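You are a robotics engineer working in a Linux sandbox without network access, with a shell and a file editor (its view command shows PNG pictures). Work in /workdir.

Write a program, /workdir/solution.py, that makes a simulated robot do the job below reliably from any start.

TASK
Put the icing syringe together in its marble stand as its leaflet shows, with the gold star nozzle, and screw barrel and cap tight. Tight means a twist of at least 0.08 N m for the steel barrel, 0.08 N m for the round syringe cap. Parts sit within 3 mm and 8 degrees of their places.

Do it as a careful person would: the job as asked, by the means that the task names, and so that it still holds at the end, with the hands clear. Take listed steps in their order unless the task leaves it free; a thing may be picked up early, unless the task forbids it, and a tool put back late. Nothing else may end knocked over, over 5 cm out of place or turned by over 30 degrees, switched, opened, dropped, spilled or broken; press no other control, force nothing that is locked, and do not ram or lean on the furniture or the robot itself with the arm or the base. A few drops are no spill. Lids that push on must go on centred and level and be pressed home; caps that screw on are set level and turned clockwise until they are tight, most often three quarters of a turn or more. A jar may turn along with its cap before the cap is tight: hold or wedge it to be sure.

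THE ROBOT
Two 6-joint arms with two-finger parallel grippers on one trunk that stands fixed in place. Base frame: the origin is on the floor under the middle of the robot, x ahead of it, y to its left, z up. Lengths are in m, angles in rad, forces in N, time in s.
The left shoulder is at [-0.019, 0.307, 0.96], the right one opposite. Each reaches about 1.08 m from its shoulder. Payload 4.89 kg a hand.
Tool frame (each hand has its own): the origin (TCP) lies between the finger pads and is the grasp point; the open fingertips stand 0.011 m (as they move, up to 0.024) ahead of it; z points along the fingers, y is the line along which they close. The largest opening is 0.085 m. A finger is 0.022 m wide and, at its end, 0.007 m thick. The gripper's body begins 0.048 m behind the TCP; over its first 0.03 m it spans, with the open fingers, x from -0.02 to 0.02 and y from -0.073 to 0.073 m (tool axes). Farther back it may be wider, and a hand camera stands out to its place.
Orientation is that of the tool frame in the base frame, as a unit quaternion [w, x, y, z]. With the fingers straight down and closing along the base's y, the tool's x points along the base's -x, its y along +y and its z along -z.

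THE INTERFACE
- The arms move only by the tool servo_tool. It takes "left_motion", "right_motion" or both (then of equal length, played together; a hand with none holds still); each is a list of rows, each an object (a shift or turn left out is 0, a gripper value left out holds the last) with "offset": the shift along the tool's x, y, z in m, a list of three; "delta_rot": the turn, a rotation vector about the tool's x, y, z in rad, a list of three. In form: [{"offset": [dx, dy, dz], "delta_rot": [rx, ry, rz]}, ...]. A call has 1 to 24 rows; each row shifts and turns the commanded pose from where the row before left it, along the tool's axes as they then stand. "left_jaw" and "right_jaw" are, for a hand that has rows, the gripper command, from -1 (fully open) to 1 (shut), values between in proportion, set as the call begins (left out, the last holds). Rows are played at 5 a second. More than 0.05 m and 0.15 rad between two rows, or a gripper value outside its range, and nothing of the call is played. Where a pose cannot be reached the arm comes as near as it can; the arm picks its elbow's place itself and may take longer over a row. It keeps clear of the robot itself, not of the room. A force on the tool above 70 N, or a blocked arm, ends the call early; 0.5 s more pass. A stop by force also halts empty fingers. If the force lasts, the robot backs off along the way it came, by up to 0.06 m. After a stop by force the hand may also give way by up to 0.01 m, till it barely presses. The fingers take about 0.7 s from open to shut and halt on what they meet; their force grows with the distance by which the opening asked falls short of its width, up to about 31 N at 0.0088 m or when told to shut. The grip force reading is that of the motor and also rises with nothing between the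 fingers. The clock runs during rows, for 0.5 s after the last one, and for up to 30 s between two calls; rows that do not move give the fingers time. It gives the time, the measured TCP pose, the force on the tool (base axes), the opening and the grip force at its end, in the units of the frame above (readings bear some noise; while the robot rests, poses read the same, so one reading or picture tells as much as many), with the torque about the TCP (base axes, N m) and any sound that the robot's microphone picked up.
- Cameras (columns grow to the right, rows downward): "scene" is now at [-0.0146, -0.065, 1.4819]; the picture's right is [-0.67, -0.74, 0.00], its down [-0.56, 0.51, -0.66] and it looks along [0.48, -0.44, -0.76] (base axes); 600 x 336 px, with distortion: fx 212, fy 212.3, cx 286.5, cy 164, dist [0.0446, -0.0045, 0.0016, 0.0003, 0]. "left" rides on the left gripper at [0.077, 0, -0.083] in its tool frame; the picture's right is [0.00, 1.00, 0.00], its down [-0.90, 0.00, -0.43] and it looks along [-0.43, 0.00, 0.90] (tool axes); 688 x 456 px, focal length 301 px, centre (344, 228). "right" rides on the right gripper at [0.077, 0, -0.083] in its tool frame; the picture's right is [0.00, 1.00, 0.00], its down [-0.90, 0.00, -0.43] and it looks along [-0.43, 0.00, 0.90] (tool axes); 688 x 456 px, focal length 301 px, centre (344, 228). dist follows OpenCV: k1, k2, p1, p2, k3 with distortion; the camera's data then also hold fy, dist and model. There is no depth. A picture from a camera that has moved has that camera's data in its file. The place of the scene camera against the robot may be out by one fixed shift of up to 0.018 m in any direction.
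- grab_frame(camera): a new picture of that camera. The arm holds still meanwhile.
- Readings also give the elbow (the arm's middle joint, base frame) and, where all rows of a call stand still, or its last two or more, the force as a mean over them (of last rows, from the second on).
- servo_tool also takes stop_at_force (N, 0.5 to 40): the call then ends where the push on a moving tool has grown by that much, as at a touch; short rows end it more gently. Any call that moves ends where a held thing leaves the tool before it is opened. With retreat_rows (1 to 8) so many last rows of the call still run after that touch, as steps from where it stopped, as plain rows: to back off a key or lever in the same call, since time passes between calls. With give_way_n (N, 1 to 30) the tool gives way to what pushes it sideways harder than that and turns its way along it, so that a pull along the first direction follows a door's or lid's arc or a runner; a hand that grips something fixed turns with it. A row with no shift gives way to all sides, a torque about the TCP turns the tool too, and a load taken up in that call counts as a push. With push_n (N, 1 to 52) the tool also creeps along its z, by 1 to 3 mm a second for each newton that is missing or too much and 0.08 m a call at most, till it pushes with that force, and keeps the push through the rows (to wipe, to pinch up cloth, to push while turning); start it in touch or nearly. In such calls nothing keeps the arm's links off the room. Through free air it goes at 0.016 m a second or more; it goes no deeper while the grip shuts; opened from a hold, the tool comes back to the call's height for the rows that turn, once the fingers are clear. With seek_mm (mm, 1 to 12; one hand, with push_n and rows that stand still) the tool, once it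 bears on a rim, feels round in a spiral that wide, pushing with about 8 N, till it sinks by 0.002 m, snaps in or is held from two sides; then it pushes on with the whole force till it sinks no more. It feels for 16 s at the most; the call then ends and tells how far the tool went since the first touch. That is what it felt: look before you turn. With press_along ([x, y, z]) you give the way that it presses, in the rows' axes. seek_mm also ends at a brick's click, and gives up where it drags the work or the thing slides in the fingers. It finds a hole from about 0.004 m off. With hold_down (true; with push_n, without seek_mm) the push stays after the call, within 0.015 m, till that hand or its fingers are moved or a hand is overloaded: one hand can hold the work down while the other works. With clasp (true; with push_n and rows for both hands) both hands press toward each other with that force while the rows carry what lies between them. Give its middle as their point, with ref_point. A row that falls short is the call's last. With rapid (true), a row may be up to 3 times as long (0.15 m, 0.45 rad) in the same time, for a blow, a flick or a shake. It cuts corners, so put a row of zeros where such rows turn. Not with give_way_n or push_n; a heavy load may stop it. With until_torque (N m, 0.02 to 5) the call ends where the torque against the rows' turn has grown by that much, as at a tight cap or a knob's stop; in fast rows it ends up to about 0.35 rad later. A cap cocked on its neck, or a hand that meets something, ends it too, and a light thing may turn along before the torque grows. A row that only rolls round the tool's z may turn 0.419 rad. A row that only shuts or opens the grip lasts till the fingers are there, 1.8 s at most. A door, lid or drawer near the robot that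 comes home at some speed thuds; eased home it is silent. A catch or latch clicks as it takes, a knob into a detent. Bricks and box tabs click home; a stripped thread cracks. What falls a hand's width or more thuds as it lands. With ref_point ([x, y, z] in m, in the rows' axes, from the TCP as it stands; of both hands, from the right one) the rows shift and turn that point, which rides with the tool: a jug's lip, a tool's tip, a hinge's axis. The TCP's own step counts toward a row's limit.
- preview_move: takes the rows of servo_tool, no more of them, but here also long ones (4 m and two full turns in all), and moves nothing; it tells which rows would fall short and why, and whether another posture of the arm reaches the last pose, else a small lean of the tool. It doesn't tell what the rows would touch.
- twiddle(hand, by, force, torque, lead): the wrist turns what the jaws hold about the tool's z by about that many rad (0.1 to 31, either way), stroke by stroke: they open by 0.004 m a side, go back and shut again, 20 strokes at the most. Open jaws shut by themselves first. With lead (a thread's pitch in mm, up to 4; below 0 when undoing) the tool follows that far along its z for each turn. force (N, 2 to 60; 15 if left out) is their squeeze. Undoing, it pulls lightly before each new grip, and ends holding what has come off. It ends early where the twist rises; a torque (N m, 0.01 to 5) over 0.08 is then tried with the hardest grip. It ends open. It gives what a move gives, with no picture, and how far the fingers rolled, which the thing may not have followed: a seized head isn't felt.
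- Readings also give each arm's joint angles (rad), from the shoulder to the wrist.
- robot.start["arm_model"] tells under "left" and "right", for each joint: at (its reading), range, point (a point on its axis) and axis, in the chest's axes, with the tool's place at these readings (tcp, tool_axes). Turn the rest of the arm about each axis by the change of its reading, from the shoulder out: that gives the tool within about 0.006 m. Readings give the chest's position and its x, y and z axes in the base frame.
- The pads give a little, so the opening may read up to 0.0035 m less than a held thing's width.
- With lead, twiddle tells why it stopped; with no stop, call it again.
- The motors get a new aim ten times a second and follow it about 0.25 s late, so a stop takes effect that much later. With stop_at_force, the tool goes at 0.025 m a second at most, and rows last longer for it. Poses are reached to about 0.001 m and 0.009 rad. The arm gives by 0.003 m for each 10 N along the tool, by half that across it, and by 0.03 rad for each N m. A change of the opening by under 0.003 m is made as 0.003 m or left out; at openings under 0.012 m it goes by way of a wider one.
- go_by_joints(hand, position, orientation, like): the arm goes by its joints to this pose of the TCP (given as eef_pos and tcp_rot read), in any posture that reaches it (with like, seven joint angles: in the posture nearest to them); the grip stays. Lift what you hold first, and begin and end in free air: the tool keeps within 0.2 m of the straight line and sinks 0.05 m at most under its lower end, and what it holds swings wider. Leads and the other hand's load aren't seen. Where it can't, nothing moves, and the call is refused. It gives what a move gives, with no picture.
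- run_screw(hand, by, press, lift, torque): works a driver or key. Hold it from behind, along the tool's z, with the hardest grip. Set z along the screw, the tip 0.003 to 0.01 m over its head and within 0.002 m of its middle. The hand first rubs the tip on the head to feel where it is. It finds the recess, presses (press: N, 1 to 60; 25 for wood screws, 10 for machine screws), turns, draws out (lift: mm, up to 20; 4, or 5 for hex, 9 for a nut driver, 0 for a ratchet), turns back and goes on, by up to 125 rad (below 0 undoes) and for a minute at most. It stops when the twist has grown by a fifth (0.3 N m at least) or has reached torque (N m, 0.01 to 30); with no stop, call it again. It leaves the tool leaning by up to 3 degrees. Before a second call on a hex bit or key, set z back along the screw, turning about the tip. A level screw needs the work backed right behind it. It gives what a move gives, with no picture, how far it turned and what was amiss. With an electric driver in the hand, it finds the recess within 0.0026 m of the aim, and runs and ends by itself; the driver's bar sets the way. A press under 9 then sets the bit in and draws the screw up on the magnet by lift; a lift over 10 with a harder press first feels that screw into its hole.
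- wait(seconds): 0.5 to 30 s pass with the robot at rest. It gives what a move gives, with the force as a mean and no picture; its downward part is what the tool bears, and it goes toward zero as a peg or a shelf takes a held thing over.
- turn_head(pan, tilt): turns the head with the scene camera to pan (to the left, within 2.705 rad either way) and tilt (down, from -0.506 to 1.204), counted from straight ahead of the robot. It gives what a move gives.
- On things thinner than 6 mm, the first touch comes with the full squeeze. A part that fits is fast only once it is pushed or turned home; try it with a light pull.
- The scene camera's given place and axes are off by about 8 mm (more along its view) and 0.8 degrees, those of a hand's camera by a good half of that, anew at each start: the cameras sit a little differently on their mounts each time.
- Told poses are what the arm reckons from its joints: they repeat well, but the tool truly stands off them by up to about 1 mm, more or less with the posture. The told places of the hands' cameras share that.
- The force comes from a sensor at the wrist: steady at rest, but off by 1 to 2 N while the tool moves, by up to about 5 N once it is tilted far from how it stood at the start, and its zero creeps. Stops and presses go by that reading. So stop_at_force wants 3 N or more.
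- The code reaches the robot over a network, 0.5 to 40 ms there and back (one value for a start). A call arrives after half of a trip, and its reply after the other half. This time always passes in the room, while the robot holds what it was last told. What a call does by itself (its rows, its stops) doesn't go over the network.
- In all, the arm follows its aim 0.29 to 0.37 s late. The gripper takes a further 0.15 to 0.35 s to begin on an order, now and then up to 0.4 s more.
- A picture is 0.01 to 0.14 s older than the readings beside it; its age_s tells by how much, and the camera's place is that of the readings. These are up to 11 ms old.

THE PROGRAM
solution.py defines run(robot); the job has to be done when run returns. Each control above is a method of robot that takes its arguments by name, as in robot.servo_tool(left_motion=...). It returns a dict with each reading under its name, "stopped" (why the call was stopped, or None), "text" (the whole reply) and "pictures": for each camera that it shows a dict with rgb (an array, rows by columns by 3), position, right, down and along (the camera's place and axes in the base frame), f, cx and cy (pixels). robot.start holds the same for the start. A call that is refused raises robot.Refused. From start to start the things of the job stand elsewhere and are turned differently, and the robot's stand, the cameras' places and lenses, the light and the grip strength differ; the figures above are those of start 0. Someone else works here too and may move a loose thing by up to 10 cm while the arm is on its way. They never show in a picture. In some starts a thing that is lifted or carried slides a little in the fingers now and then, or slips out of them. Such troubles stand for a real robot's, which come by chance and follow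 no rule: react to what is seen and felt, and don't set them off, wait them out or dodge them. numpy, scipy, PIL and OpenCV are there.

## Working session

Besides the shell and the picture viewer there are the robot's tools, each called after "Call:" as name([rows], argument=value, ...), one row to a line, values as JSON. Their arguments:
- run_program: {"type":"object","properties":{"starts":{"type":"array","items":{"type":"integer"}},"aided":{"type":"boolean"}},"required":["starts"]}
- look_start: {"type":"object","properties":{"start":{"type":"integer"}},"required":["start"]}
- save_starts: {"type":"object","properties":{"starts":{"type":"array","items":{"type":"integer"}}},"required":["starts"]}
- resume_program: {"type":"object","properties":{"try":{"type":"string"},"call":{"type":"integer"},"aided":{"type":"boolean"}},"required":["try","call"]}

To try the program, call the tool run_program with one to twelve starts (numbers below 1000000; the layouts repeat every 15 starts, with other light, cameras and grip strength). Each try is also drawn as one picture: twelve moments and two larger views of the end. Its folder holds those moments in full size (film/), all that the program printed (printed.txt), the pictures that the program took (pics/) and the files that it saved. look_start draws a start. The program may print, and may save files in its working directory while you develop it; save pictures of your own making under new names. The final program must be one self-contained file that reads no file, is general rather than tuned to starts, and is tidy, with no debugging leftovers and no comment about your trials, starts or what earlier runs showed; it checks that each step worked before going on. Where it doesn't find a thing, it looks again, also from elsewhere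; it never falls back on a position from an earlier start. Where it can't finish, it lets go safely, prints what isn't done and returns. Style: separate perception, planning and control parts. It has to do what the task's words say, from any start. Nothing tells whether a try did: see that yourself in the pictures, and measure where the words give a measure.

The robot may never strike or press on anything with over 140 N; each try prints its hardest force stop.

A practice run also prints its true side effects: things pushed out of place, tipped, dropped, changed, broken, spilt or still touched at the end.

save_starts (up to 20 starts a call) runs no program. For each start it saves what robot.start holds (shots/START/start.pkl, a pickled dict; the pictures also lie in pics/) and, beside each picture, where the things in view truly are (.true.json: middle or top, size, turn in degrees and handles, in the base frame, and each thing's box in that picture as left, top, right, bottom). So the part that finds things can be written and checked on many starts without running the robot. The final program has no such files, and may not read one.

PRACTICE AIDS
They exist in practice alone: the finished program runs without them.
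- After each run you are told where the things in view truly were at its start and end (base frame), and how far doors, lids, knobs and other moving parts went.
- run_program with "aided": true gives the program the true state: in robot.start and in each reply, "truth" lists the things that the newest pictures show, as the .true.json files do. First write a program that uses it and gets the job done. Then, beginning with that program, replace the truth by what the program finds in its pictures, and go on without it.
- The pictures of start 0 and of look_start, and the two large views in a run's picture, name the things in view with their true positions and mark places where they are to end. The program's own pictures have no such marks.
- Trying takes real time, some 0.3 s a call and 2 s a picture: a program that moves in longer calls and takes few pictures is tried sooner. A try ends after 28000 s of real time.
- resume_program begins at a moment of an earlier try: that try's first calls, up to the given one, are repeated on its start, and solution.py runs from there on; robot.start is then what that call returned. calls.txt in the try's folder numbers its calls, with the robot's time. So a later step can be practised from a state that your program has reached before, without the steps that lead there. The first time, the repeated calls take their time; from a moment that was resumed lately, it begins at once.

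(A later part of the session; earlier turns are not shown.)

```bash
cd /workdir && cat src/30_model.py && cat build.sh
```

```text
def height_map(grid, clutter, sightings):
    """How high the clutter and the parts stand, on cells half as wide as the grid's."""
    fine = grid.finer(2)
    heights = np.float32(grid.at(clutter, fine.points))
    for sighting in sightings:
        faces = carry(sighting.pose, sighting.part.faces)
        drawn = np.zeros_like(heights)
        for face in faces[np.argsort(faces[..., 2].max(1))]:
            cv2.fillConvexPoly(drawn, np.int32(fine.cells(face)[:, ::-1]), face[:, 2].max())
        heights = np.maximum(heights, drawn)
    return heights


class Scene:
    """What is known of the table: where the parts are, which are assembled, and what else stands about.

    clutter is the height of other things on each cell, and fixtures is that as first seen with no
    part missing. bare tells where the table's top shows, and inland how far its edge is.
    """

    def __init__(self, centre):
        self.centre, self.grid = centre, Grid.around(centre, 1.3, 0.005)
        self.seen, self.done = {}, []
        self.empty = np.full((self.grid.size,) * 2, TABLE_Z)
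        self.clutter = self.fixtures = self.empty
        self.bare, self.inland = np.zeros(self.empty.shape, bool), np.zeros(self.empty.shape)

    @property
    def to_do(self):
        return ASSEMBLY[len(self.done):]

    @property
    def missing(self):
        return [part for part in [STAND, *self.to_do] if part not in self.seen]

    def others(self, *parts):
        return [sighting for part, sighting in self.seen.items() if part not in parts]

    def seat(self, part):
        """The part's frame once it is set in place, on the axis of the part that takes it."""
        stand = self.seen[STAND].pose
        return frame([*self.seen[RECEIVER[part]].middle[:2], stand[2, 3] + part.seat], stand[:3, :3])

    def top(self, *parts):
        return max(self.seen[part].pose[2, 3] + part.length for part in parts)

    def is_seated(self, part):
        sighting = self.seen[part]
        off = sighting.middle - part.middle(self.seat(part))
        return (np.linalg.norm(off[:2]) < 0.005 and -0.004 - part.thread < off[2] < 0.004
                and sighting.tilt < np.radians(7))

    def add_to_assembly(self, part):
        seat = self.seat(part)
        self.seen[part] = Sighting(part, frame([*self.seen[part].middle[:2], seat[2, 3] - part.thread], seat[:3, :3]))
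        self.done.append(part)

    def identify(self, volume):
        """Finds the stand with what sits in it, then the loose parts."""
        earlier = self.seen
        self.seen = {part: earlier[part] for part in [STAND, *self.done] if part in earlier}
        if not self.seen or not self.stand_is_there(volume.views):
            stand = detect(STAND, volume, [], TABLE_Z)
            if stand is None or stand.score < LEAST_SCORE[STAND]:
                self.seen = {}
                return
            self.seen = {part: Sighting(part, shifted(stand.pose, (part.seat - part.thread) * UP))
                         for part in [STAND, *self.done]}
        for part in self.to_do:
            others, is_next = self.others(part), part is self.to_do[0]
            occupied = height_map(self.grid, self.fixtures, others)[::2, ::2]
            best = detect(part, volume, others, occupied)
            if is_next and self.fixtures is not self.empty:
                best = likeliest([best, self.sight_in_seat(part, volume.views),
                                  detect(part, volume, others, occupied, fallen=True)])
            if best and best.score >= LEAST_SCORE[part]:
                self.seen[part] = best
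            elif part in earlier and not is_next:
                self.seen[part] = earlier[part]  # Still to be kept clear of; it is measured before it is taken.

    def stand_is_there(self, views):
        try:
            self.track_assembly(views, 0.01)
        except Mishap:
            return False
        return (agreement(self.seen[STAND], views, self.others(STAND)) or 0.0) > LEAST_SCORE[STAND]

    def sight_in_seat(self, part, views):
        """The part standing straight in its seat, unless it fits clearly better askew or perched on it."""
        seat, others = self.seat(part), self.others(part)
        straight = locate(Sighting(part, seat, SEATED), views, np.outer([0, -part.thread], UP), others)
        askew = locate(Sighting(part, seat, LOOSE), views, np.outer([0, 0.006, 0.012, 0.019], UP), others)
        best = askew if askew.score > straight.score + 0.15 else straight
        best.score -= 50 * max(np.linalg.norm((best.middle - part.middle(seat))[:2]) - 0.003, 0)
        return best

    def map_table(self, volume, features):
        """Notes the table's extent, and the things on it that are no parts."""
        self.clutter = clutter_heights(volume, self.others(), features.points())
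        if self.fixtures is self.empty and not self.missing:
            self.fixtures = self.clutter
        self.bare, outline = table_area(volume)
        self.inland = self.grid.step * ndimage.distance_transform_edt(outline)
        if self.seen:
            self.centre = np.mean([sighting.middle[:2] for sighting in self.others()], 0)

    def track(self, part, views, limit):
        """Measures a loose part again where it was last seen."""
        old, others = self.seen[part], self.others(part)
        new = Sighting(part, old.pose)
        refine([new], views, (8, 5, 3, 2), others)
        score = agreement(new, views, others)
        if score is not None:
            if score < LEAST_KNOWN_SCORE or np.linalg.norm(new.middle - old.middle) > limit:
                raise Mishap(f"the {part.name} is no longer where it was")
            self.seen[part] = new
        return self.seen[part]

    def track_askew(self, part, views):
        """Measures a part that has come to lie askew or on something."""
        shifts = 0.004 * np.concatenate([np.zeros((1, 3)), np.eye(3), -np.eye(3)])
        sighting = locate(self.seen[part], views, shifts, self.others(part))
        if sighting.score < LEAST_SCORE[part]:
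            raise Mishap(f"the {part.name} is not where it seemed to be")
        self.seen[part] = replace(sighting, spread=RESTING)

    def track_assembly(self, views, limit, held=()):
        """Measures the stand again, as one body with what is assembled in it."""
        group = [Sighting(part, self.seen[part].pose) for part in [*self.done[::-1], STAND]]
        others = [*self.others(*(sighting.part for sighting in [*group, *held])), *held]
        if len(views) == 1:  # One picture tells little about the distance, so that is left as it was.
            group[0].spread, group[0].axes = ACROSS_SIGHT, facing(group[0].middle - views[0].pose[:3, 3])
        refine(group, views, (8, 5, 3, 2), others, rigid=True)
        scores = [agreement(sighting, views, others + group) for sighting in group]
        shift = group[0].middle - self.seen[group[0].part].middle
        if np.linalg.norm(shift) > limit or max(set(scores) - {None}, default=1.0) < 0.38:
            raise Mishap("the stand is no longer where it was")
        if (scores[-1] or 0.0) > LEAST_SCORE[STAND]:  # With the stand mostly hidden, a fit may take a wrong edge.
            for sighting in group:
                self.seen[sighting.part] = Sighting(sighting.part, shifted(sighting.pose, -shift * UP))

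    def check_seated(self, part, views):
        """Measures the assembly, and makes sure that the part sits in its place on it."""
        self.seen[part] = Sighting(part, self.seat(part))
        self.track_assembly(views, 0.01)
        self.seen[part] = self.sight_in_seat(part, views)
        if self.seen[part].score < 0.7 * LEAST_SCORE[part] or not self.is_seated(part):
            raise Mishap(f"the {part.name} does not sit in its place")


class Load:
    """A held part: its frame in the hand, and that frame as the hand's camera shows it."""

    def __init__(self, sighting, grip, planned, view):
        """The pads centre and square the part; it keeps its place and its lean between them."""
        self.part, self.contact = sighting.part, grip.height * UP
        found = invert(view.tool) @ sighting.pose
        lean = Rotation.from_matrix(found[:3, :3] @ planned[:3, :3].T).as_rotvec() * [0, 1, 0]
        rotation = turn(lean) @ planned[:3, :3]
        self.in_hand = frame(self.contact_at(found) * [1, 0, 1] - rotation @ self.contact, rotation)
        self.shown = self.sight(self.in_hand, 0.003, view)
        self.in_hand[1, 3] += (self.shown.middle - self.part.middle(self.in_hand))[1]

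    def contact_at(self, pose):
        return carry(pose, self.contact[None])[0]

    def sight(self, in_hand, slide, view):
        """The part in the tool's frame, as one picture shows it. It may have slid so far."""
        spread = IN_HAND * [1, 1, 1, *[1 if self.part.length > 0.1 else 0.01] * 3]
        shifts = [(x, 0, z) for x, z in itertools.product(np.arange(-slide, slide + 1e-4, 0.003), repeat=2)]
        sighting = locate(Sighting(self.part, view.tool @ in_hand, spread, view.tool[:3, :3]), [view], shifts)
        return replace(sighting, pose=invert(view.tool) @ sighting.pose)

    def follow(self, view, trusting):
        """Measures how the part has slid between the pads. Gives how far.

        One picture tells little about the distance, so unless it is trusted, a small shift along
        the line of sight does not count.
        """
        before, shown = self.shown, self.sight(self.shown.pose, 0.009, view)
        if shown.score < 0.8 * before.score:
            shown = self.sight(before.pose, 0.027, view)
        old, new, eye = self.contact_at(before.pose), self.contact_at(shown.pose), view.mount[:3, 3]
        slide, across = np.linalg.norm([new - old, np.cross(new - old, unit(old - eye))], axis=1)
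        if trusting or slide > 0.008 or across > 0.0016:
            self.in_hand, self.shown = shown.pose @ invert(before.pose) @ self.in_hand, shown
        return slide
#!/bin/bash
cd /workdir; cat src/*.py > solution.py; for f in "$@"; do cat dev/$f.py >> solution.py; done; python3 -c "import ast;ast.parse(open('solution.py').read())" && wc -l solution.py
run034: peak RSS 550MB (must be <280 for 12 at once); 034_start118 'no room to turn the barrel'
```

```bash
cd /workdir && cat src/40_planning.py && grep -n "def survey" -A32 old/solution_028.py | sed -n 1,140p
```

```text
# ======================================================================================
# PLANNING: free space, paths, viewpoints and grasps
# ======================================================================================

APPROACH = 0.07
HOVER = 0.012
LEANS = np.radians(np.arange(-180, 180, 15))
STROKE_STEP = 0.1
SLACK = 0.04  # Paths get this much more joint range than goals, as the arm may stop a little past a goal.
SURVEY_Z = 1.05
# ahead of and to the left of the work's centre, then yaw and pitch, as seen from the arm's base
SURVEY = [(0, 0, -2.4, -0.45), (-0.03, 0.14, -1.7, -0.1), (-0.22, 0.18, -0.8, 0.3), (-0.12, 0, 0, 0),
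          (-0.2, 0, 0, 0.45), (-0.2, -0.2, 0.8, 0.25), (-0.03, -0.14, 1.7, -0.1), (0, 0, 2.5, -0.4)]


def backed(tools, distance):
    return shifted(tools, -distance * tools[..., :3, 2])


@lru_cache
def hand_points(gap):
    """Points on the hand, with the room that each needs beside it and under it."""
    rows = []
    for number, (low, high) in enumerate(gripper_boxes(gap)):
        pad = number in PAD_BOXES
        counts = np.ceil((high - low) / (0.0115 if pad else 0.02)).astype(int)
        lattice = np.indices(counts + 1).reshape(3, -1).T
        lattice = lattice[np.any((lattice == 0) | (lattice == counts), 1)]
        room = (0.001, 0.0015) if pad else (0.005, 0.006)
        rows.append(np.column_stack([low + (high - low) * lattice / counts, np.tile(room, (len(lattice), 1))]))
    return np.concatenate(rows)


def load_points(part, in_hand):
    points = carry(in_hand, part.faces[::3, 0])
    return np.column_stack([points, np.full((len(points), 2), 0.003)])


class Terrain:
    """The room that the things on the table leave, as if the named parts were not there."""
    LAYER = 0.004

    def __init__(self, scene, *without):
        self.grid = scene.grid.finer(2)
        self.heights = height_map(scene.grid, scene.clutter, scene.others(*without))
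        self.bare, self.inland = (scene.grid.at(values, self.grid.points) for values in (scene.bare, scene.inland))
        levels = np.arange(TABLE_Z + self.LAYER, self.heights.max() + 2 * self.LAYER, self.LAYER)
        self.millimetres = np.zeros((len(levels), *self.heights.shape), np.uint8)
        for layer, level in enumerate(levels):
            cells = cv2.distanceTransform(np.uint8(self.heights < level), cv2.DIST_L2, 5) - 0.5
            self.millimetres[layer] = np.clip(np.round(1000 * self.grid.step * cells), 0, 255)

    def room(self, points, beside, under):
        """How much nearer things could be to each point, sideways; negative where they touch."""
        i, j = np.moveaxis(self.grid.cells(points), -1, 0)
        lowest = points[..., 2] - under
        layers = np.clip(((lowest - TABLE_Z) / self.LAYER).astype(int), 0, len(self.millimetres) - 1)
        return np.where(lowest < self.heights[i, j], -1, self.millimetres[layers, i, j] / 1000 - beside)

    def clearance(self, kinematics, tools, points, slack=0.0):
        """The least room round the arm and the given points of the hand, at each tool frame."""
        joints, allowed, links = kinematics.solve(tools, slack)
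        chain = np.concatenate([links, backed(tools, 0.18)[:, None, :3, 3]], 1)
        arm = np.concatenate([chain[:, :-1] + share * np.diff(chain, axis=1) for share in (0.25, 0.5, 0.75, 1)], 1)
        allowed &= np.linalg.norm((chain[:, 1:] - kinematics.base)[..., :2], axis=-1).min(1) > 0.24 - slack / 4
        least = np.where(allowed, self.room(arm, 0.06, 0.085).min(1), -1)
        free = least >= 0
        least[free] = np.minimum(least[free], self.room(carry(tools[free], points[:, :3]), *points[:, 3:].T).min(1))
        return least


def routes(kinematics, terrain, start, goal, points, air, is_wanted=None):
    """Free ways between two tool frames, as lists of corners; the lowest ways come first."""
    def is_free(corners, drop, room):
        path = kinematics.path(corners)
        smooth = np.abs(np.diff(kinematics.solve(path)[0], axis=0)).max() < 0.35
        return smooth and terrain.clearance(kinematics, path[1:], points + [0, 0, 0, 0, drop], SLACK).min() >= room

    def raised(tool, level, inward):
        homeward = unit((kinematics.base - tool[:3, 3]) * [1, 1, 0])
        return shifted(tool, max(level - tool[2, 3], 0) * UP + inward * homeward)

    def upright(tool):
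        return frame(tool[:3, 3], tool_rotation(tool_angles(tool[:3, :3])[0]))

    for caution in (1, 0.4):
        for rise, inward, level_hand in itertools.product(
                (0, 0.015, 0.03, 0.05, 0.075, 0.1, 0.13, 0.17, 0.22, 0.28), (0, 0.06, 0.13, -0.08), (False, True)):
            first, last = (raised(tool, min(start[2, 3], goal[2, 3]) + rise, inward) for tool in (start, goal))
            middle = [first, upright(first), upright(last), last] if level_hand else [first, last]
            whole = [start, *middle, goal]
            if is_wanted and not is_wanted(whole):
                continue
            if is_free(middle, caution * air, caution * 0.015) and is_free(whole, 0, 0):
                yield whole[1:]


def frames_aloft(kinematics, tool):
    """Frames in reach with the fingers down, high over the tool: at its own yaw, or with the wrist unwound."""
    outward = unit((tool[:3, 3] - kinematics.base) * [1, 1, 0])
    yaws = np.array([[tool_angles(tool[:3, :3])[0]], [np.arctan2(outward[1], outward[0])]])
    goals = frame([*tool[:2, 3], SURVEY_Z] - np.outer([0, 0.06, 0.12, 0.2, -0.08], outward), tool_rotation(yaws))
    return goals[kinematics.solve(goals)[1]]


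def survey_frames(kinematics, centre):
    """For each side of the survey, a few frames from which to look down on this point, the best first."""
    bearing, empty = np.arctan2(*(centre - kinematics.base[:2])[::-1]), Terrain(Scene(centre))
    shifts = np.outer(sorted(np.arange(-0.3, 0.2, 0.02), key=abs), [1, 0, 0])
    for ahead, left, yaw, pitch in SURVEY:
        places = [*centre, SURVEY_Z] + ([ahead, left, 0] + shifts) @ yawed(bearing).T
        goals = frame(places, tool_rotation(bearing + yaw, 0, pitch))
        yield goals[empty.clearance(kinematics, goals, hand_points(FULL_GAP)) > 0][:9:3]


def awkwardness(kinematics, tools):
    """A cost for leaning hands, a stretched arm and a wrist near its limits."""
    joints = kinematics.solve(tools)[0]
    lean = np.arccos(np.clip(-tools[..., 2, 2], -1, 1))
    return (0.5 * lean + 0.5 * lean ** 2 + 2 * np.abs(tools[..., 2, 1]) + ramp(joints[..., 2], 0.65, 0.3)
            + ramp(np.abs(joints[..., 4] - np.pi / 2), 0.8, 1.2) + 0.03 * (joints[..., 5] - joints[..., 0]) ** 2)


def viewpoints(arm, terrain, gap, target, directions, distances):
    """Free tool frames from which the camera sees the target well, the handiest first."""
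    rolls = np.radians(np.arange(0, 360, 20))
    direction, distance, roll = (axis.ravel() for axis in np.meshgrid(np.arange(len(directions)), distances, rolls))
    along = -directions[direction]
    aimed = facing(along) @ yawed(roll) @ turn([-0.15, 0, 0])
    tools = frame(target - distance[:, None] * along, aimed) @ invert(arm.mount)
    sight = target - np.linspace(0.05, 0.15, 11)[:, None] * along[:, None]
    room = terrain.clearance(arm.kinematics, tools, hand_points(gap) + [0, 0, 0, 0, 0.02])
    good = (room > 0.015) & (terrain.room(sight, 0.012, 0).min(1) > 0)
    cost = awkwardness(arm.kinematics, tools) + 10 * distance + 0.1 * direction
    return tools[good][np.argsort(cost[good])]


@lru_cache
def grasp_frames(part, grip):
    """Tool frames in the part's frame by lean and spin, and at which leans the part fits into the hand."""
    spins = grip.spin + np.arange(0, 2 * np.pi - 0.01, part.spin_period or np.radians(15))
    rolls = grip.endwise * np.copysign(np.pi / 2, LEANS)
    frames = frame(grip.height * UP, tool_rotation(spins, rolls[:, None], LEANS[:, None]))
    frames = frames @ frame([grip.aside, 0, grip.depth - tip_reach(grip.width)])
    points = carry(invert(frames[:, 0]), part.faces[:, 0])[..., None, :]
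    boxes = gripper_boxes(grip.width)
    margins = np.where(np.isin(np.arange(len(boxes)), FINGER_BOXES), -0.002, 0.003)[:, None]
    inside = np.all((points > boxes[:, 0] - margins) & (points < boxes[:, 1] + margins), -1)
    repeated = grip.endwise & (np.abs(LEANS + 0.1) > spins[1] - spins[0])  # Endwise, a lean is only a spin.
    return frames, ~inside.any((-1, -2)) & ~repeated


def grip_options(arms, terrain, part, grip, pose, fall, rise):
    """Costs by arm, lean and spin, and the tool's frames, for one grip on the part at a pose."""
    frames, fits = grasp_frames(part, grip)
    tools, shut, opened = pose @ frames, hand_points(grip.width), hand_points(grip.opening)
    tips = carry(tools, np.concatenate([points[points[:, 2] > 0.01, :3] for points in (shut, opened)]))
    lift = np.maximum(terrain.grid.at(terrain.heights, tips) + 0.002 - tips[..., 2], 0).max(-1)
    possible = fits[:, None] & (tools[..., 2, 2] < 0.01) & (lift <= fall + 0.0004)
    tools = shifted(tools, lift[..., None] * UP)
    costs = np.full((len(arms), *possible.shape), np.inf)
    for cost, arm in zip(costs, arms):
        room = np.where(possible, np.inf, -1)
        for moved, points in ((tools, opened), (backed(tools, APPROACH), opened),
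                              (shifted(tools, rise * UP), shut), (backed(tools, APPROACH / 2), opened)):
            free = room > 0.001
            room[free] = np.minimum(room[free], terrain.clearance(arm.kinematics, moved[free], points))
        free = room > 0.001
        cost[free] = awkwardness(arm.kinematics, tools[free]) + 1.5 * ramp(room[free], 0.02, 0) ** 2 + 30 * lift[free]
    return costs + 0.3 * part.grips.index(grip), tools


def grasp_options(arms, terrain, part, pose, fall=0.0, rise=0.03):
    """Costs by arm, grip, lean and spin, and the tool's frames, for taking or leaving the part at a pose.

    The part may be held up to fall above the pose, and must be free to go straight up by rise.
    """
    if not part.spin_period:
        pose = pose @ frame(rotation=yawed(-np.arctan2(pose[2, 0], pose[2, 1] + 1e-3)))
    costs, tools = zip(*(grip_options(arms, terrain, part, grip, pose, fall, rise) for grip in part.grips))
    return np.stack(costs, 1), np.array(tools)


@dataclass
class Transfer:
    """One carry: the arm and its grip, the tool's frames at both ends, and where the part is left.

    There it is lowered by rise, either into its seat (final), to rest on the table, or to topple.
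    """
    arm: object
    part: Part
    grip: Grip
    take: np.ndarray
    leave: np.ndarray
    target: np.ndarray
    rise: float = 0.02
    final: bool = False
    topples: bool = False

    def aim(self, in_hand):
        """The tool's frame that puts the part, as it sits in the hand, on its target."""
        spin = np.arctan2(*(self.target[:3, :3].T @ (self.leave @ in_hand)[:3, 0])[1::-1])
        if self.part.spin_period:
            spin -= wrap(spin, self.part.spin_period)
        return self.target @ frame(rotation=yawed(spin)) @ invert(in_hand)

    def hover(self, in_hand):
        return shifted(self.aim(in_hand), self.rise * UP)


def spare_poses(terrain, part, around):
    """Ways to leave the part on free table for a change of grip: its pose then, and once it is at rest."""
    grid, spots = terrain.grid, []
    room = np.minimum(terrain.millimetres[1] / 1000, grid.step * ndimage.distance_transform_edt(terrain.bare))
    merit = np.minimum(room, 0.09) - 0.15 * np.linalg.norm(grid.points - around[:2], axis=-1)
    for _ in range(3):
        spots.append(grid.points[np.unravel_index(merit.argmax(), merit.shape)])
        merit[np.linalg.norm(grid.points - spots[-1], axis=-1) < 0.1] = -1
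    steady = [tilt for tilt in part.rests if part is not NOZZLE or tilt > 0]
    for spot, tilt in itertools.product(spots, {*steady, *part.topples}):
        for yaw in np.arange(0, 2 * np.pi, np.pi / 4) if tilt % 180 else [0.0]:
            pose = part.resting(tilt, spot, yaw)
            if tilt in part.topples:  # A hexagon held by its flats comes down on a corner.
                pose = pose @ frame(rotation=yawed(part.spin_period / 3))
                pose[2, 3] += TABLE_Z - carry(pose, part.faces[:, 0])[:, 2].min()
            if grid.at(room, carry(pose, part.centres)).min() > 0.02:
                yield pose, part.resting(part.topples[tilt], spot, yaw) if tilt in part.topples else pose


def transfers(arms, scene, terrain, part):
    """First carries that bring the part nearer to its seat, the best first.

    If no one grip suits both ends, the part is laid down on the way, up to three times.
    """
    def ranked(ends, **kind):
        totals = np.array([take_costs[..., None] + costs[..., None, :] + value for _, costs, _, value, _ in ends])
        for choice in zip(*np.unravel_index(np.argsort(totals, None)[:60:3], totals.shape)):
            if np.isfinite(totals[choice]):
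                end, arm, grip, lean, first, last = choice
                pose, _, tools, _, topples = ends[end]
                yield Transfer(arms[arm], part, part.grips[grip], take_tools[grip, lean, first],
                               tools[grip, lean, last], pose, topples=topples, **kind)

    take_costs, take_tools = grasp_options(arms, terrain, part, scene.seen[part].pose)
    if np.isinf(take_costs).all():
        return
    seat = scene.seat(part)
    rise = HOVER + scene.top(STAND, *scene.done) - seat[2, 3]
    seat_costs, seat_tools = grasp_options(arms, terrain, part, seat, part.fall, rise)
    yield from ranked([(seat, seat_costs, seat_tools, 0.0, False)], rise=rise, final=True)
    stops, onward = [], seat_costs.min(-1)
    for pose, rest in spare_poses(terrain, part, (part.middle(seat) + arms[0].kinematics.base * 0.4) / 1.4):
        costs, tools = grasp_options(arms, terrain, part, pose)
        stops.append((pose, costs, tools, costs if rest is pose else grasp_options(arms, terrain, part, rest)[0],
                      rest is not pose))
    for _ in range(3 if stops else 0):
        ends = [(pose, costs, tools, np.min(retake.min(-1) + onward), topples)
                for pose, costs, tools, retake, topples in stops]
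        yield from ranked(ends)
        onward = np.min([costs.min(-1) + value for _, costs, _, value, _ in ends], 0)


def carry_route(terrain, transfer, tool, in_hand):
    """The way from the grasp to where the part hangs over its target, or None.

    The part stays over the table and rises on the way, so that it would not fall far.
    """
    def keeps_over_table(corners):
        inland = terrain.grid.at(terrain.inland, part.middle(np.array(corners) @ in_hand))
        return inland.min() > min(inland[0], inland[-1], 0.15) - 0.015

    part, kinematics, over = transfer.part, transfer.arm.kinematics, transfer.hover(in_hand)
    points = np.concatenate([hand_points(transfer.grip.width), load_points(part, in_hand)])
    lifts = shifted(np.array([tool] * 8), np.linspace(0.015, 0.12, 8)[:, None] * UP)
    lifts = lifts[terrain.clearance(kinematics, lifts, points, SLACK) >= 0]
    if not len(lifts):
        return None
    back = (part.middle(tool @ in_hand) - part.middle(over @ in_hand)) * [1, 1, 0]
    gate = shifted(over, min(0.07, np.linalg.norm(back)) * unit(back))
    is_level_free = terrain.clearance(kinematics, kinematics.path([gate, over]), points, SLACK).min() > 0.01
    choices = [(gate, keeps_over_table), (over, keeps_over_table), (over, None)]
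    for goal, is_wanted in choices[0 if is_level_free else 1:]:
        for way in routes(kinematics, terrain, lifts[0], goal, points, 0.008, is_wanted):
            return [lifts[0], *way, over] if goal is gate else [lifts[0], *way]
    return None


def stroke_range(kinematics, scene, part):
    """The tool's frames, in clockwise order, through which the hand can turn the seated part."""
    grip, terrain = part.turning_grip, Terrain(scene, part)
    place = scene.seat(part)[:3, 3] + (grip.height + tip_reach(grip.width) - grip.depth) * UP
    bearing = kinematics.sign * kinematics.solve(frame(place, FINGERS_DOWN))[0][0]
    tools = frame(place, tool_rotation(bearing - np.arange(-2.8, 2.81, STROKE_STEP)))
    free = np.minimum(*(terrain.clearance(kinematics, frames, hand_points(grip.opening))
                        for frames in (tools, backed(tools, APPROACH)))) > 0.003
    labels, count = ndimage.label(free)
    return tools[labels == 1 + np.bincount(labels)[1:].argmax()] if count else tools[:0]


def shoves(arm, scene, part):
    """Pushes with the shut fingers after which a hemmed-in part can be gripped, the best first.

    Each is given by the tool's frames at its start and end.
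    """
    def grasp_cost(shift):
        return grasp_options([arm], terrain, part, shifted(pose, shift))[0].min()

    sighting, pose, found = scene.seen[part], scene.seen[part].pose, []
    terrain, with_part = Terrain(scene, part), Terrain(scene)
    core = sighting.middle + 0.75 * (carry(pose, part.centres[::3]) - sighting.middle)
    lengths = np.arange(0.02, 0.121, 0.02)
    inland = ndimage.binary_erosion(ndimage.binary_fill_holes(terrain.bare | (terrain.heights > TABLE_Z)), iterations=6)
    hand, present = hand_points(0.0), min(grasp_cost(0.0), 10.0)
    for swerve in np.radians(np.arange(0, 360, 15)):
        angle = np.arctan2(pose[1, 2], pose[0, 2]) + swerve
        way = heading(angle)
        moved = core + np.arange(0.005, lengths[-1] + 0.001, 0.005)[:, None, None] * way
        free = np.logical_and.accumulate((terrain.room(moved, 0, -0.004).min(1) > -1)
                                         & terrain.grid.at(inland, moved).all(1))[3::4]
        cost, length = min(((grasp_cost(length * way) + 5 * length, length) for length in lengths[free]),
                           default=(np.inf, 0))
        if cost > present - 0.3:
            continue
        cost += 2 * np.abs(np.sin(swerve)) * np.sin(sighting.tilt)  # It rolls or swings round if pushed across.
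        for drop, aside, yaw, pitch in itertools.product(
                (0.7, 0.2), (0, 0.006, -0.006), angle + np.arange(4) * np.pi / 2, (0, 0.35, -0.35, 0.7)):
            tips = [*sighting.middle[:2], core[:, 2].max() - drop * np.ptp(core[:, 2])] + aside * np.cross(UP, way)
            starts = backed(frame(tips - np.arange(0.02, 0.1, 0.003)[:, None] * way, tool_rotation(yaw, 0, pitch)),
                            tip_reach(0.0))
            for start in starts[with_part.clearance(arm.kinematics, starts, hand) > 0.001][:1]:
                path = shifted(np.array([start] * 8), np.linspace(0, length + 0.004, 8)[:, None] * way)
                if terrain.clearance(arm.kinematics, np.concatenate([path, backed(path, APPROACH)]), hand).min() > 0:
                    found.append((cost + awkwardness(arm.kinematics, start) - drop + 50 * abs(aside), start, path[-1]))
    return [shove[1:] for shove in sorted(found, key=lambda shove: shove[0])]
1266:def survey_frames(kinematics, centre):
1267-    """For each side of the survey, a few frames from which to look down on this point, the best first."""
1268-    bearing, empty = np.arctan2(*(centre - kinematics.base[:2])[::-1]), Terrain(Scene(centre))
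1269-    shifts = np.outer(sorted(np.arange(-0.3, 0.2, 0.02), key=abs), [1, 0, 0])
1270-    for ahead, left, yaw, pitch in SURVEY:
1271-        places = [*centre, SURVEY_Z] + ([ahead, left, 0] + shifts) @ yawed(bearing).T
1272-        goals = frame(places, tool_rotation(bearing + yaw, 0, pitch))
1273-        yield goals[empty.clearance(kinematics, goals, hand_points(FULL_GAP)) > 0][:9:3]
1274-
1275-
1276-def awkwardness(kinematics, tools):
1277-    """A cost for leaning hands, a stretched arm and a wrist near its limits."""
1278-    joints = kinematics.solve(tools)[0]
1279-    lean = np.arccos(np.clip(-tools[..., 2, 2], -1, 1))
1280-    return (0.5 * lean + 0.5 * lean ** 2 + 2 * np.abs(tools[..., 2, 1]) + ramp(joints[..., 2], 0.65, 0.3)
1281-            + ramp(np.abs(joints[..., 4] - np.pi / 2), 0.8, 1.2) + 0.03 * (joints[..., 5] - joints[..., 0]) ** 2)
1282-
1283-
1284-def viewpoints(arm, terrain, gap, target, directions, distances):
1285-    """Free tool frames from which the camera sees the target well, the handiest first."""
1286-    rolls = np.radians(np.arange(0, 360, 20))
1287-    direction, distance, roll = (axis.ravel() for axis in np.meshgrid(np.arange(len(directions)), distances, rolls))
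1288-    along = -directions[direction]
1289-    aimed = facing(along) @ yawed(roll) @ turn([-0.15, 0, 0])
1290-    tools = frame(target - distance[:, None] * along, aimed) @ invert(arm.mount)
1291-    sight = target - np.linspace(0.05, 0.15, 11)[:, None] * along[:, None]
1292-    room = terrain.clearance(arm.kinematics, tools, hand_points(gap) + [0, 0, 0, 0, 0.02])
1293-    good = (room > 0.015) & (terrain.room(sight, 0.012, 0).min(1) > 0)
1294-    cost = awkwardness(arm.kinematics, tools) + 10 * distance + 0.1 * direction
1295-    return tools[good][np.argsort(cost[good])]
1296-
1297-
1298-@lru_cache
--
1700:    def survey_views(self, centre):
1701-        """Pictures of the table round this point, from high up and from all sides."""
1702-        arm, views = self.arm, []
1703-        self.rise()
1704-        for goals in survey_frames(arm.kinematics, centre):
1705-            goal = next((goal for goal in goals if arm.can_follow([goal])), None)
1706-            if goal is not None:
1707-                arm.move(goal, gap=FULL_GAP)
1708-                views.append(arm.look())
1709-        if len(views) < 3:
1710-            raise Mishap("the table could not be seen from enough sides")
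1711-        return views
1712-
1713-    def find_work(self):
1714-        """Looks about from high up till the parts show, and chooses the arm that is nearer to them."""
1715-        for yaw, arm in itertools.product((0, 0.6, -0.6), self.arms):
1716-            self.use(arm)
1717-            side = arm.kinematics.side
1718-            arm.move(frame([0.5, 0.25 * side, 1.15], tool_rotation(yaw, 0, 0.15)), gap=FULL_GAP)
1719-            view = arm.look()
1720-            for spot in ([0.68, 0.05 * side], [0.58, 0.5 * side]):
1721-                centre = work_centre(view, spot)
1722-                if centre is not None:
1723-                    reaches = [np.linalg.norm(centre - other.kinematics.base[:2]) + 0.1 * (other is not arm)
1724-                               for other in self.arms]
1725-                    self.use(self.arms[np.argmin(reaches)])
1726-                    self.scene = Scene(centre)
1727-                    return
1728-        raise Mishap("the parts are nowhere in sight")
1729-
1730:    def survey(self):
1731-        """Finds the parts and the clutter afresh, and looks further round while a part is missing."""
1732-        arm, scene = self.arm, self.scene
1733-        views = own_views = self.survey_views(scene.centre)
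1734-        if not arm.calibrated:
1735-            arm.offset = arm.offset + calibrate(views, scene.centre)
1736-        for elsewhere in ([0, 0.25], [0, -0.25], [0.2, 0], None):
1737-            volume = Volume(views, scene.grid)
1738-            scene.identify(volume)
1739-            if not scene.missing or elsewhere is None:
1740-                break
1741-            views = own_views + self.survey_views(scene.centre + elsewhere)
1742-        self.barrel_read = False
1743-        if not arm.calibrated:
1744-            refine(scene.others(), views, (3, 2, 2), mount=True)
1745-        scene.map_table(volume)
1746-        if scene.missing and scene.missing[0] in [STAND, *scene.to_do[:1]]:
1747-            raise Stuck(f"the {scene.missing[0].name} can't be found")
1748-        if not arm.calibrated:
1749-            views = views + self.close_views(scene.seen[STAND].middle, 1.2, [0.2, 0.24, 0.3])
1750-            refine(scene.others(), views, (3, 2, 2), mount=True)
1751-            arm.calibrated = True
1752-
1753-    def read_barrel(self):
1754-        """Looks into the lying barrel's mouths: the chamfered one has to come on top."""
1755-        scene, evidence = self.scene, 0.0
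1756-        for end in (1, 0):
1757-            mouth, outward = barrel_mouth(scene.seen[BARREL].pose, end)
1758-            directions = all_round(0.9, 15)
1759-            directions = directions[np.argsort(-directions @ outward)]
1760-            view = self.view_from(viewpoints(self.arm, Terrain(scene), VIEWING_GAP, mouth + 0.012 * outward,
1761-                                             directions[directions @ outward > 0.45], [0.17, 0.2, 0.24]))
1762-            gleam = view and rim_gleam(scene.track(BARREL, [view], 0.006).pose, end, view)
```

```bash
cd /workdir && cat src/28_scene.py && cat src/50_control.py
```

```text
def table_area(volume):
    """The cells where bare table was seen, and those within the table's outline."""
    bare = ndimage.binary_opening(volume.table_votes > 0.7, iterations=2)
    labels, count = ndimage.label(bare)
    sizes = np.bincount(labels.ravel())[1:]
    bare = np.isin(labels, 1 + np.flatnonzero(sizes > 0.1 * sizes.max(initial=0)))
    outline = np.zeros(bare.shape, np.uint8)
    if count:
        cv2.fillConvexPoly(outline, cv2.convexHull(cv2.findNonZero(np.uint8(bare))), 1)
    return bare, outline > 0


def work_centre(view, spot):
    """The middle of the bare table round the pink parts, if that spot is table and they show."""
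    view, grid = View(view.picture, Camera(), view.tool, view.gap), IN_REACH.finer(4)
    learn_table_colour([view], spot)
    flat = view.flatten(view.materials * view.clear[..., None], grid, TABLE_Z + 0.015)
    pink = ndimage.binary_opening(ndimage.binary_fill_holes(flat[..., PINK] > 0.5), iterations=2)
    labels, count = ndimage.label(pink)
    places = []
    for label in range(1, count + 1):
        blob = labels == label
        ring = ndimage.binary_dilation(blob, iterations=6) & ~ndimage.binary_dilation(blob, iterations=3)
        if 0.0012 < blob.sum() * grid.step ** 2 < 0.007 and flat[ring, TABLE].mean() > 0.45:
            places.append(grid.points[blob].mean(0))
    if not places:
        return None
    near = np.linalg.norm(grid.points - np.median(places, 0), axis=-1) < 0.3
    return grid.points[near & (flat[..., TABLE] > 0.5)].mean(0)


def is_propped(sighting, grid, occupied):
    """Whether the part touches anything but the table."""
    points = carry(sighting.pose, sighting.part.centres)
    heights = grid.at(ndimage.maximum_filter(occupied, 3), points)
    return np.any((heights > TABLE_Z + 0.003) & (points[:, 2] < heights + 0.004))


def detect(part, volume, others, occupied, fallen=False):
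    """The sighting of the part that the pictures bear out best, or None.

    occupied tells up to which height each cell is known to be taken by other things.
    A part that may have fallen is looked for on top of things and leaning against them instead.
    """
    def fit(pose, spread):
        sighting = Sighting(part, pose, spread)
        refine([sighting], volume.views, others=others)
        if sighting.is_possible(others) and (not fallen or is_propped(sighting, volume.grid, occupied)):
            sighting.score = (agreement(sighting, volume.views, others) or 0.0) - 0.06 * (spread is LOOSE)
        return sighting

    ways = [(tilt, 0.0, RESTING) for tilt in part.rests]
    if fallen:
        ways = [(tilt, height, LOOSE) for tilt in part.rests for height in (0.018, 0.035, 0.05, 0.064)]
        ways += [(tilt, height, LOOSE) for tilt in (25, 48, 70, 112, 133, 155) for height in (0.0, 0.04)]
    near = np.linalg.norm(volume.grid.points - volume.grid.points.mean((0, 1)), axis=-1) < 0.5
    floor = np.where(table_area(volume)[1] & near, occupied, np.inf)
    found = [fit(pose, spread) for tilt, height, spread in ways
             for pose in volume.candidates(part, tilt, TABLE_Z + height, floor)]
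    for rough in sorted(found, key=lambda sighting: -sighting.score)[:3]:  # Colours tell the heading only roughly.
        period, pivot = 2 * np.pi if np.sin(rough.tilt) > 0.2 else part.spin_period, frame(rough.middle)
        if rough.score > 0.7 * likeliest(found).score:
            found += [fit(pivot @ frame(rotation=yawed(yaw)) @ invert(pivot) @ rough.pose, rough.spread)
                      for yaw in np.arange(0, period, np.radians(20))]
    return likeliest(found)


def leaflet_heights(grid, points):
    """How high the leaning sheet on which most of the points lie stands over each cell."""
    nothing = np.zeros((grid.size,) * 2)
    if len(points) < 60:
        return nothing
    first, second, third = points[np.random.default_rng(0).integers(len(points), size=(3, 400))]
    normals = unit(np.cross(second - first, third - first))
    fits = np.abs(normals @ points.T - np.sum(normals * first, 1)[:, None]) < 0.003
    fits &= np.abs(np.abs(normals[:, 2:]) - 0.55) < 0.2
    sheet = points[fits[fits.sum(1).argmax()]]
    if len(sheet) < 60:
        return nothing
    *slope, level = np.linalg.lstsq(np.column_stack([sheet[:, :2], np.ones(len(sheet))]), sheet[:, 2], rcond=None)[0]
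    across, heights = unit([slope[1], -slope[0]]), grid.points @ slope + level - TABLE_Z + 0.015
    left, right = np.percentile(sheet[:, :2] @ across, [3, 97]) + [-0.04, 0.04]
    under = (grid.points @ across > left) & (grid.points @ across < right) & (heights > 0.003) & (heights < 0.3)
    return np.where(under, heights, nothing)


def clutter_heights(volume, sightings, points):
    """How high other things than the parts may stand in each cell.

    A place is taken as filled unless some picture shows the table through it. Pictures can't
    bound large things in that way, so those are cut down to the triangulated points on them.
    """
    grid, votes = volume.grid, []
    for view in volume.views:
        faces = [carry(view.pose, sighting.faces_toward(view)[0]) for sighting in sightings]
        usable = view.clear * ~view.cover([face for group in faces for face in group], 3)
        votes.append(np.stack([view.materials[..., TABLE] * usable, usable], -1))
    heights, filled = np.zeros((grid.size,) * 2), True
    for height in np.arange(0.006, 0.3, 0.008):
        table, total = np.moveaxis(sum(view.flatten(vote, grid, TABLE_Z + height)
                                       for view, vote in zip(volume.views, votes)), -1, 0)
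        filled = filled & (table < 0.7) & (total > (1.5 if height < 0.1 else -1))
        heights[filled] = height + 0.004
    for sighting in sightings:
        body, footprint = carry(sighting.pose, sighting.part.centres), np.zeros(heights.shape, np.uint8)
        cv2.fillConvexPoly(footprint, cv2.convexHull(np.int32(grid.cells(body)[:, ::-1])), 1)
        heights[footprint > 0] = np.minimum(heights[footprint > 0], max(body[:, 2].min() - TABLE_Z - 0.003, 0))
    heights = ndimage.grey_closing(ndimage.grey_opening(heights, 3), 3)
    bound = 0.1 * ndimage.binary_erosion(table_area(volume)[1], iterations=3)
    points = points[(points[:, 2] > TABLE_Z + 0.01) & (points[:, 2] < TABLE_Z + 0.3)]
    points = points[neighbour_counts(points, 0.03) > 3]
    for point in points[points[:, 2] > TABLE_Z + 0.05]:
        distance = np.linalg.norm(grid.points - point[:2], axis=-1)
        bound = np.maximum(bound, point[2] - TABLE_Z + 0.03 - 1.3 * distance)
    heights, leaflet = np.minimum(heights, bound), leaflet_heights(grid, points)
    return TABLE_Z + np.where(leaflet > np.where(heights > 0, 0, 0.03), leaflet, heights)


def rim_gleam(pose, end, view):
    """How much the far rim of this end (0 or 1) of the lying barrel outshines both its sides.

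    A chamfer there faces upward and catches the light, while a flat rim mirrors the table.
    Gives None if the rim is not in sight.
    """
    centre, outward = barrel_mouth(pose, end)
    sight = unit(view.pose[:3, 3] - centre)
    far = unit(outward * (sight @ outward) - sight)
    angles = np.linspace(-0.7, 0.7, 15)[:, None, None]
    spokes = np.cos(angles) * far + np.sin(angles) * np.cross(outward, far)
    pixels = view.project(centre + np.arange(0.012, 0.027, 0.00025)[:, None] * spokes)
    if sight @ outward < 0.3 or sample(view.clear, pixels).min() < 0.99:
        return None
    shades = sample(view.shades, pixels).mean(-1)
    inner, outer = np.minimum.accumulate(shades, 1), np.minimum.accumulate(shades[:, ::-1], 1)[:, ::-1]
    return np.mean(np.max(shades - np.maximum(inner, outer), 1))


# ======================================================================================
# CONTROL: moving, gripping and feeling with one arm
# ======================================================================================

ROWS_PER_CALL = 24
THREAD_LEAD = 0.003 / (2 * np.pi)
MOST_TURNING = 13.0
SNUG, FIRM, TIGHT = 0.06, 0.12, 0.2


def rows_through(frames):
    steps = invert(frames[:-1]) @ frames[1:]
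    turns = Rotation.from_matrix(steps[:, :3, :3]).as_rotvec()
    return [{"offset": step[:3, 3].tolist(), "delta_rot": rotation.tolist()} for step, rotation in zip(steps, turns)]


class Arm:
    def __init__(self, robot, side):
        self.robot, self.side, self.reply = robot, side, robot.start
        self.kinematics, self.camera = Kinematics(robot.start, side), Camera()
        self.offset, self.mount, self.calibrated = np.zeros(3), None, False
        self.holding, self.held_width = None, 0.0

    def read(self, name):
        return np.array(self.reply[f"{self.side}_{name}"], float)

    @property
    def tool(self):
        rotation = Rotation.from_quat(np.roll(self.read("tcp_rot"), -1)).as_matrix()
        return frame(self.read("eef_pos") + self.offset, rotation)

    @property
    def gap(self):
        return float(self.read("finger_gap"))

    @property
    def roll(self):
        return self.read("joint angles")[-1]

    @property
    def twist(self):
        """The torque that resists a clockwise turn about the fingers' direction."""
        return -self.read("moment") @ self.tool[:3, 2]

    def look(self):
        view = View(self.robot.grab_frame(camera=self.side)["pictures"][self.side], self.camera, self.tool, self.gap)
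        self.mount = view.mount
        return view

    def servo(self, rows, gap=None, **options):
        """Plays one call. Tells whether the touch or twist asked for has ended it."""
        options[f"{self.side}_motion"] = rows
        if gap is not None:
            options[f"{self.side}_jaw"] = float(np.clip(1 - 2 * gap / FULL_GAP, -1, 1))
        try:
            self.reply = self.robot.servo_tool(**options)
        except self.robot.Refused as refusal:
            raise Mishap(f"a move was refused: {refusal}") from refusal
        stop = self.reply["stopped"]
        if self.holding and self.gap < self.held_width - 0.006:
            part, self.holding = self.holding, None
            raise Mishap(f"the {part.name} slipped out of the fingers")
        if stop and "asked" not in stop and "seek_mm" not in options:
            raise Mishap(f"a move was stopped: {stop}")
        return bool(stop)

    def play(self, frames, gap=None, **options):
        for first in range(0, len(frames), ROWS_PER_CALL):
            if self.servo(rows_through(np.array([self.tool, *frames[first:first + ROWS_PER_CALL]])), gap, **options):
                return True
        return False

    def can_follow(self, corners):
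        """Asks the robot whether it would keep clear of itself on the way through these frames."""
        path = self.kinematics.path([self.tool, *corners], 0.04, 0.13)
        picks = np.unique(np.linspace(0, len(path) - 1, ROWS_PER_CALL + 1).round().astype(int))
        try:
            preview = self.robot.preview_move(**{f"{self.side}_motion": rows_through(path[picks])})
        except self.robot.Refused:
            return False
        return "every row is in reach" in preview["text"]

    def move(self, *corners, gap=None):
        """Goes through the frames, with a pause in each, and checks that it has arrived."""
        frames, last = [], self.tool
        for corner in corners:
            if max(difference(last, corner)) > 0.002 or corner is corners[-1]:
                frames += [*self.kinematics.path([last, corner], 0.03 if self.holding else 0.04, 0.13)[1:], corner]
                last = corner
        self.play(frames, gap)
        distance, angle = difference(self.tool, corners[-1])
        if distance > 0.006 or angle > 0.04:
            raise Mishap("the hand did not arrive")

    def feel(self, goal, force=5.0):
        """Goes slowly toward the frame. Tells whether it touched something first."""
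        return self.play(self.kinematics.path([self.tool, goal], 0.004, 0.03)[1:], stop_at_force=force)

    def seek(self, width=4.0, force=8.0):
        """Presses the held part down and feels round for the hole."""
        down = self.tool[:3, :3].T @ -UP
        self.servo([{}] * 3, push_n=force, seek_mm=width, press_along=down.tolist())

    def set_gap(self, gap):
        self.holding = None
        self.servo([{}] * 2, gap)

    def grip(self, part, width):
        self.set_gap(0.0)
        if abs(self.gap - width) > 0.004:
            raise Mishap(f"the fingers did not close on the {part.name}")
        self.holding, self.held_width = part, self.gap

    def wind(self, angle, step, **options):
        """Turns clockwise and follows the thread down."""
        count = int(np.clip(np.ceil(angle / step), 1, ROWS_PER_CALL))
        step = min(step, angle / count)
        advance = 0.0 if "push_n" in options else THREAD_LEAD * step
        return self.servo([{"offset": [0, 0, advance], "delta_rot": [0, 0, step]}] * count, **options)

    def stroke(self, angle, engage):
        """Screws the held part on by up to this angle. Tells whether it got tight.

        Where the twist rises it goes on in small steps, so that the stand is not turned along.
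        """
        slack, start, wary, firm = self.twist, self.roll, 2, 0
        if engage:
            wary = 4 * self.wind(0.5, 0.04, push_n=6.0, until_torque=SNUG)
        for _ in range(80):
            turned = abs(self.roll - start)
            if turned > angle - 0.05:
                break
            if not wary:
                wary = 4 * self.wind(angle - turned, 0.06, until_torque=SNUG)
                continue
            self.wind(0.02 if firm else 0.03, 0.03)
            twist = self.twist - slack
            wary, firm = 4 if twist > 0.7 * SNUG else wary - 1, firm + (twist > FIRM)
            if twist > TIGHT or firm > 14:
                return True
        return False
```

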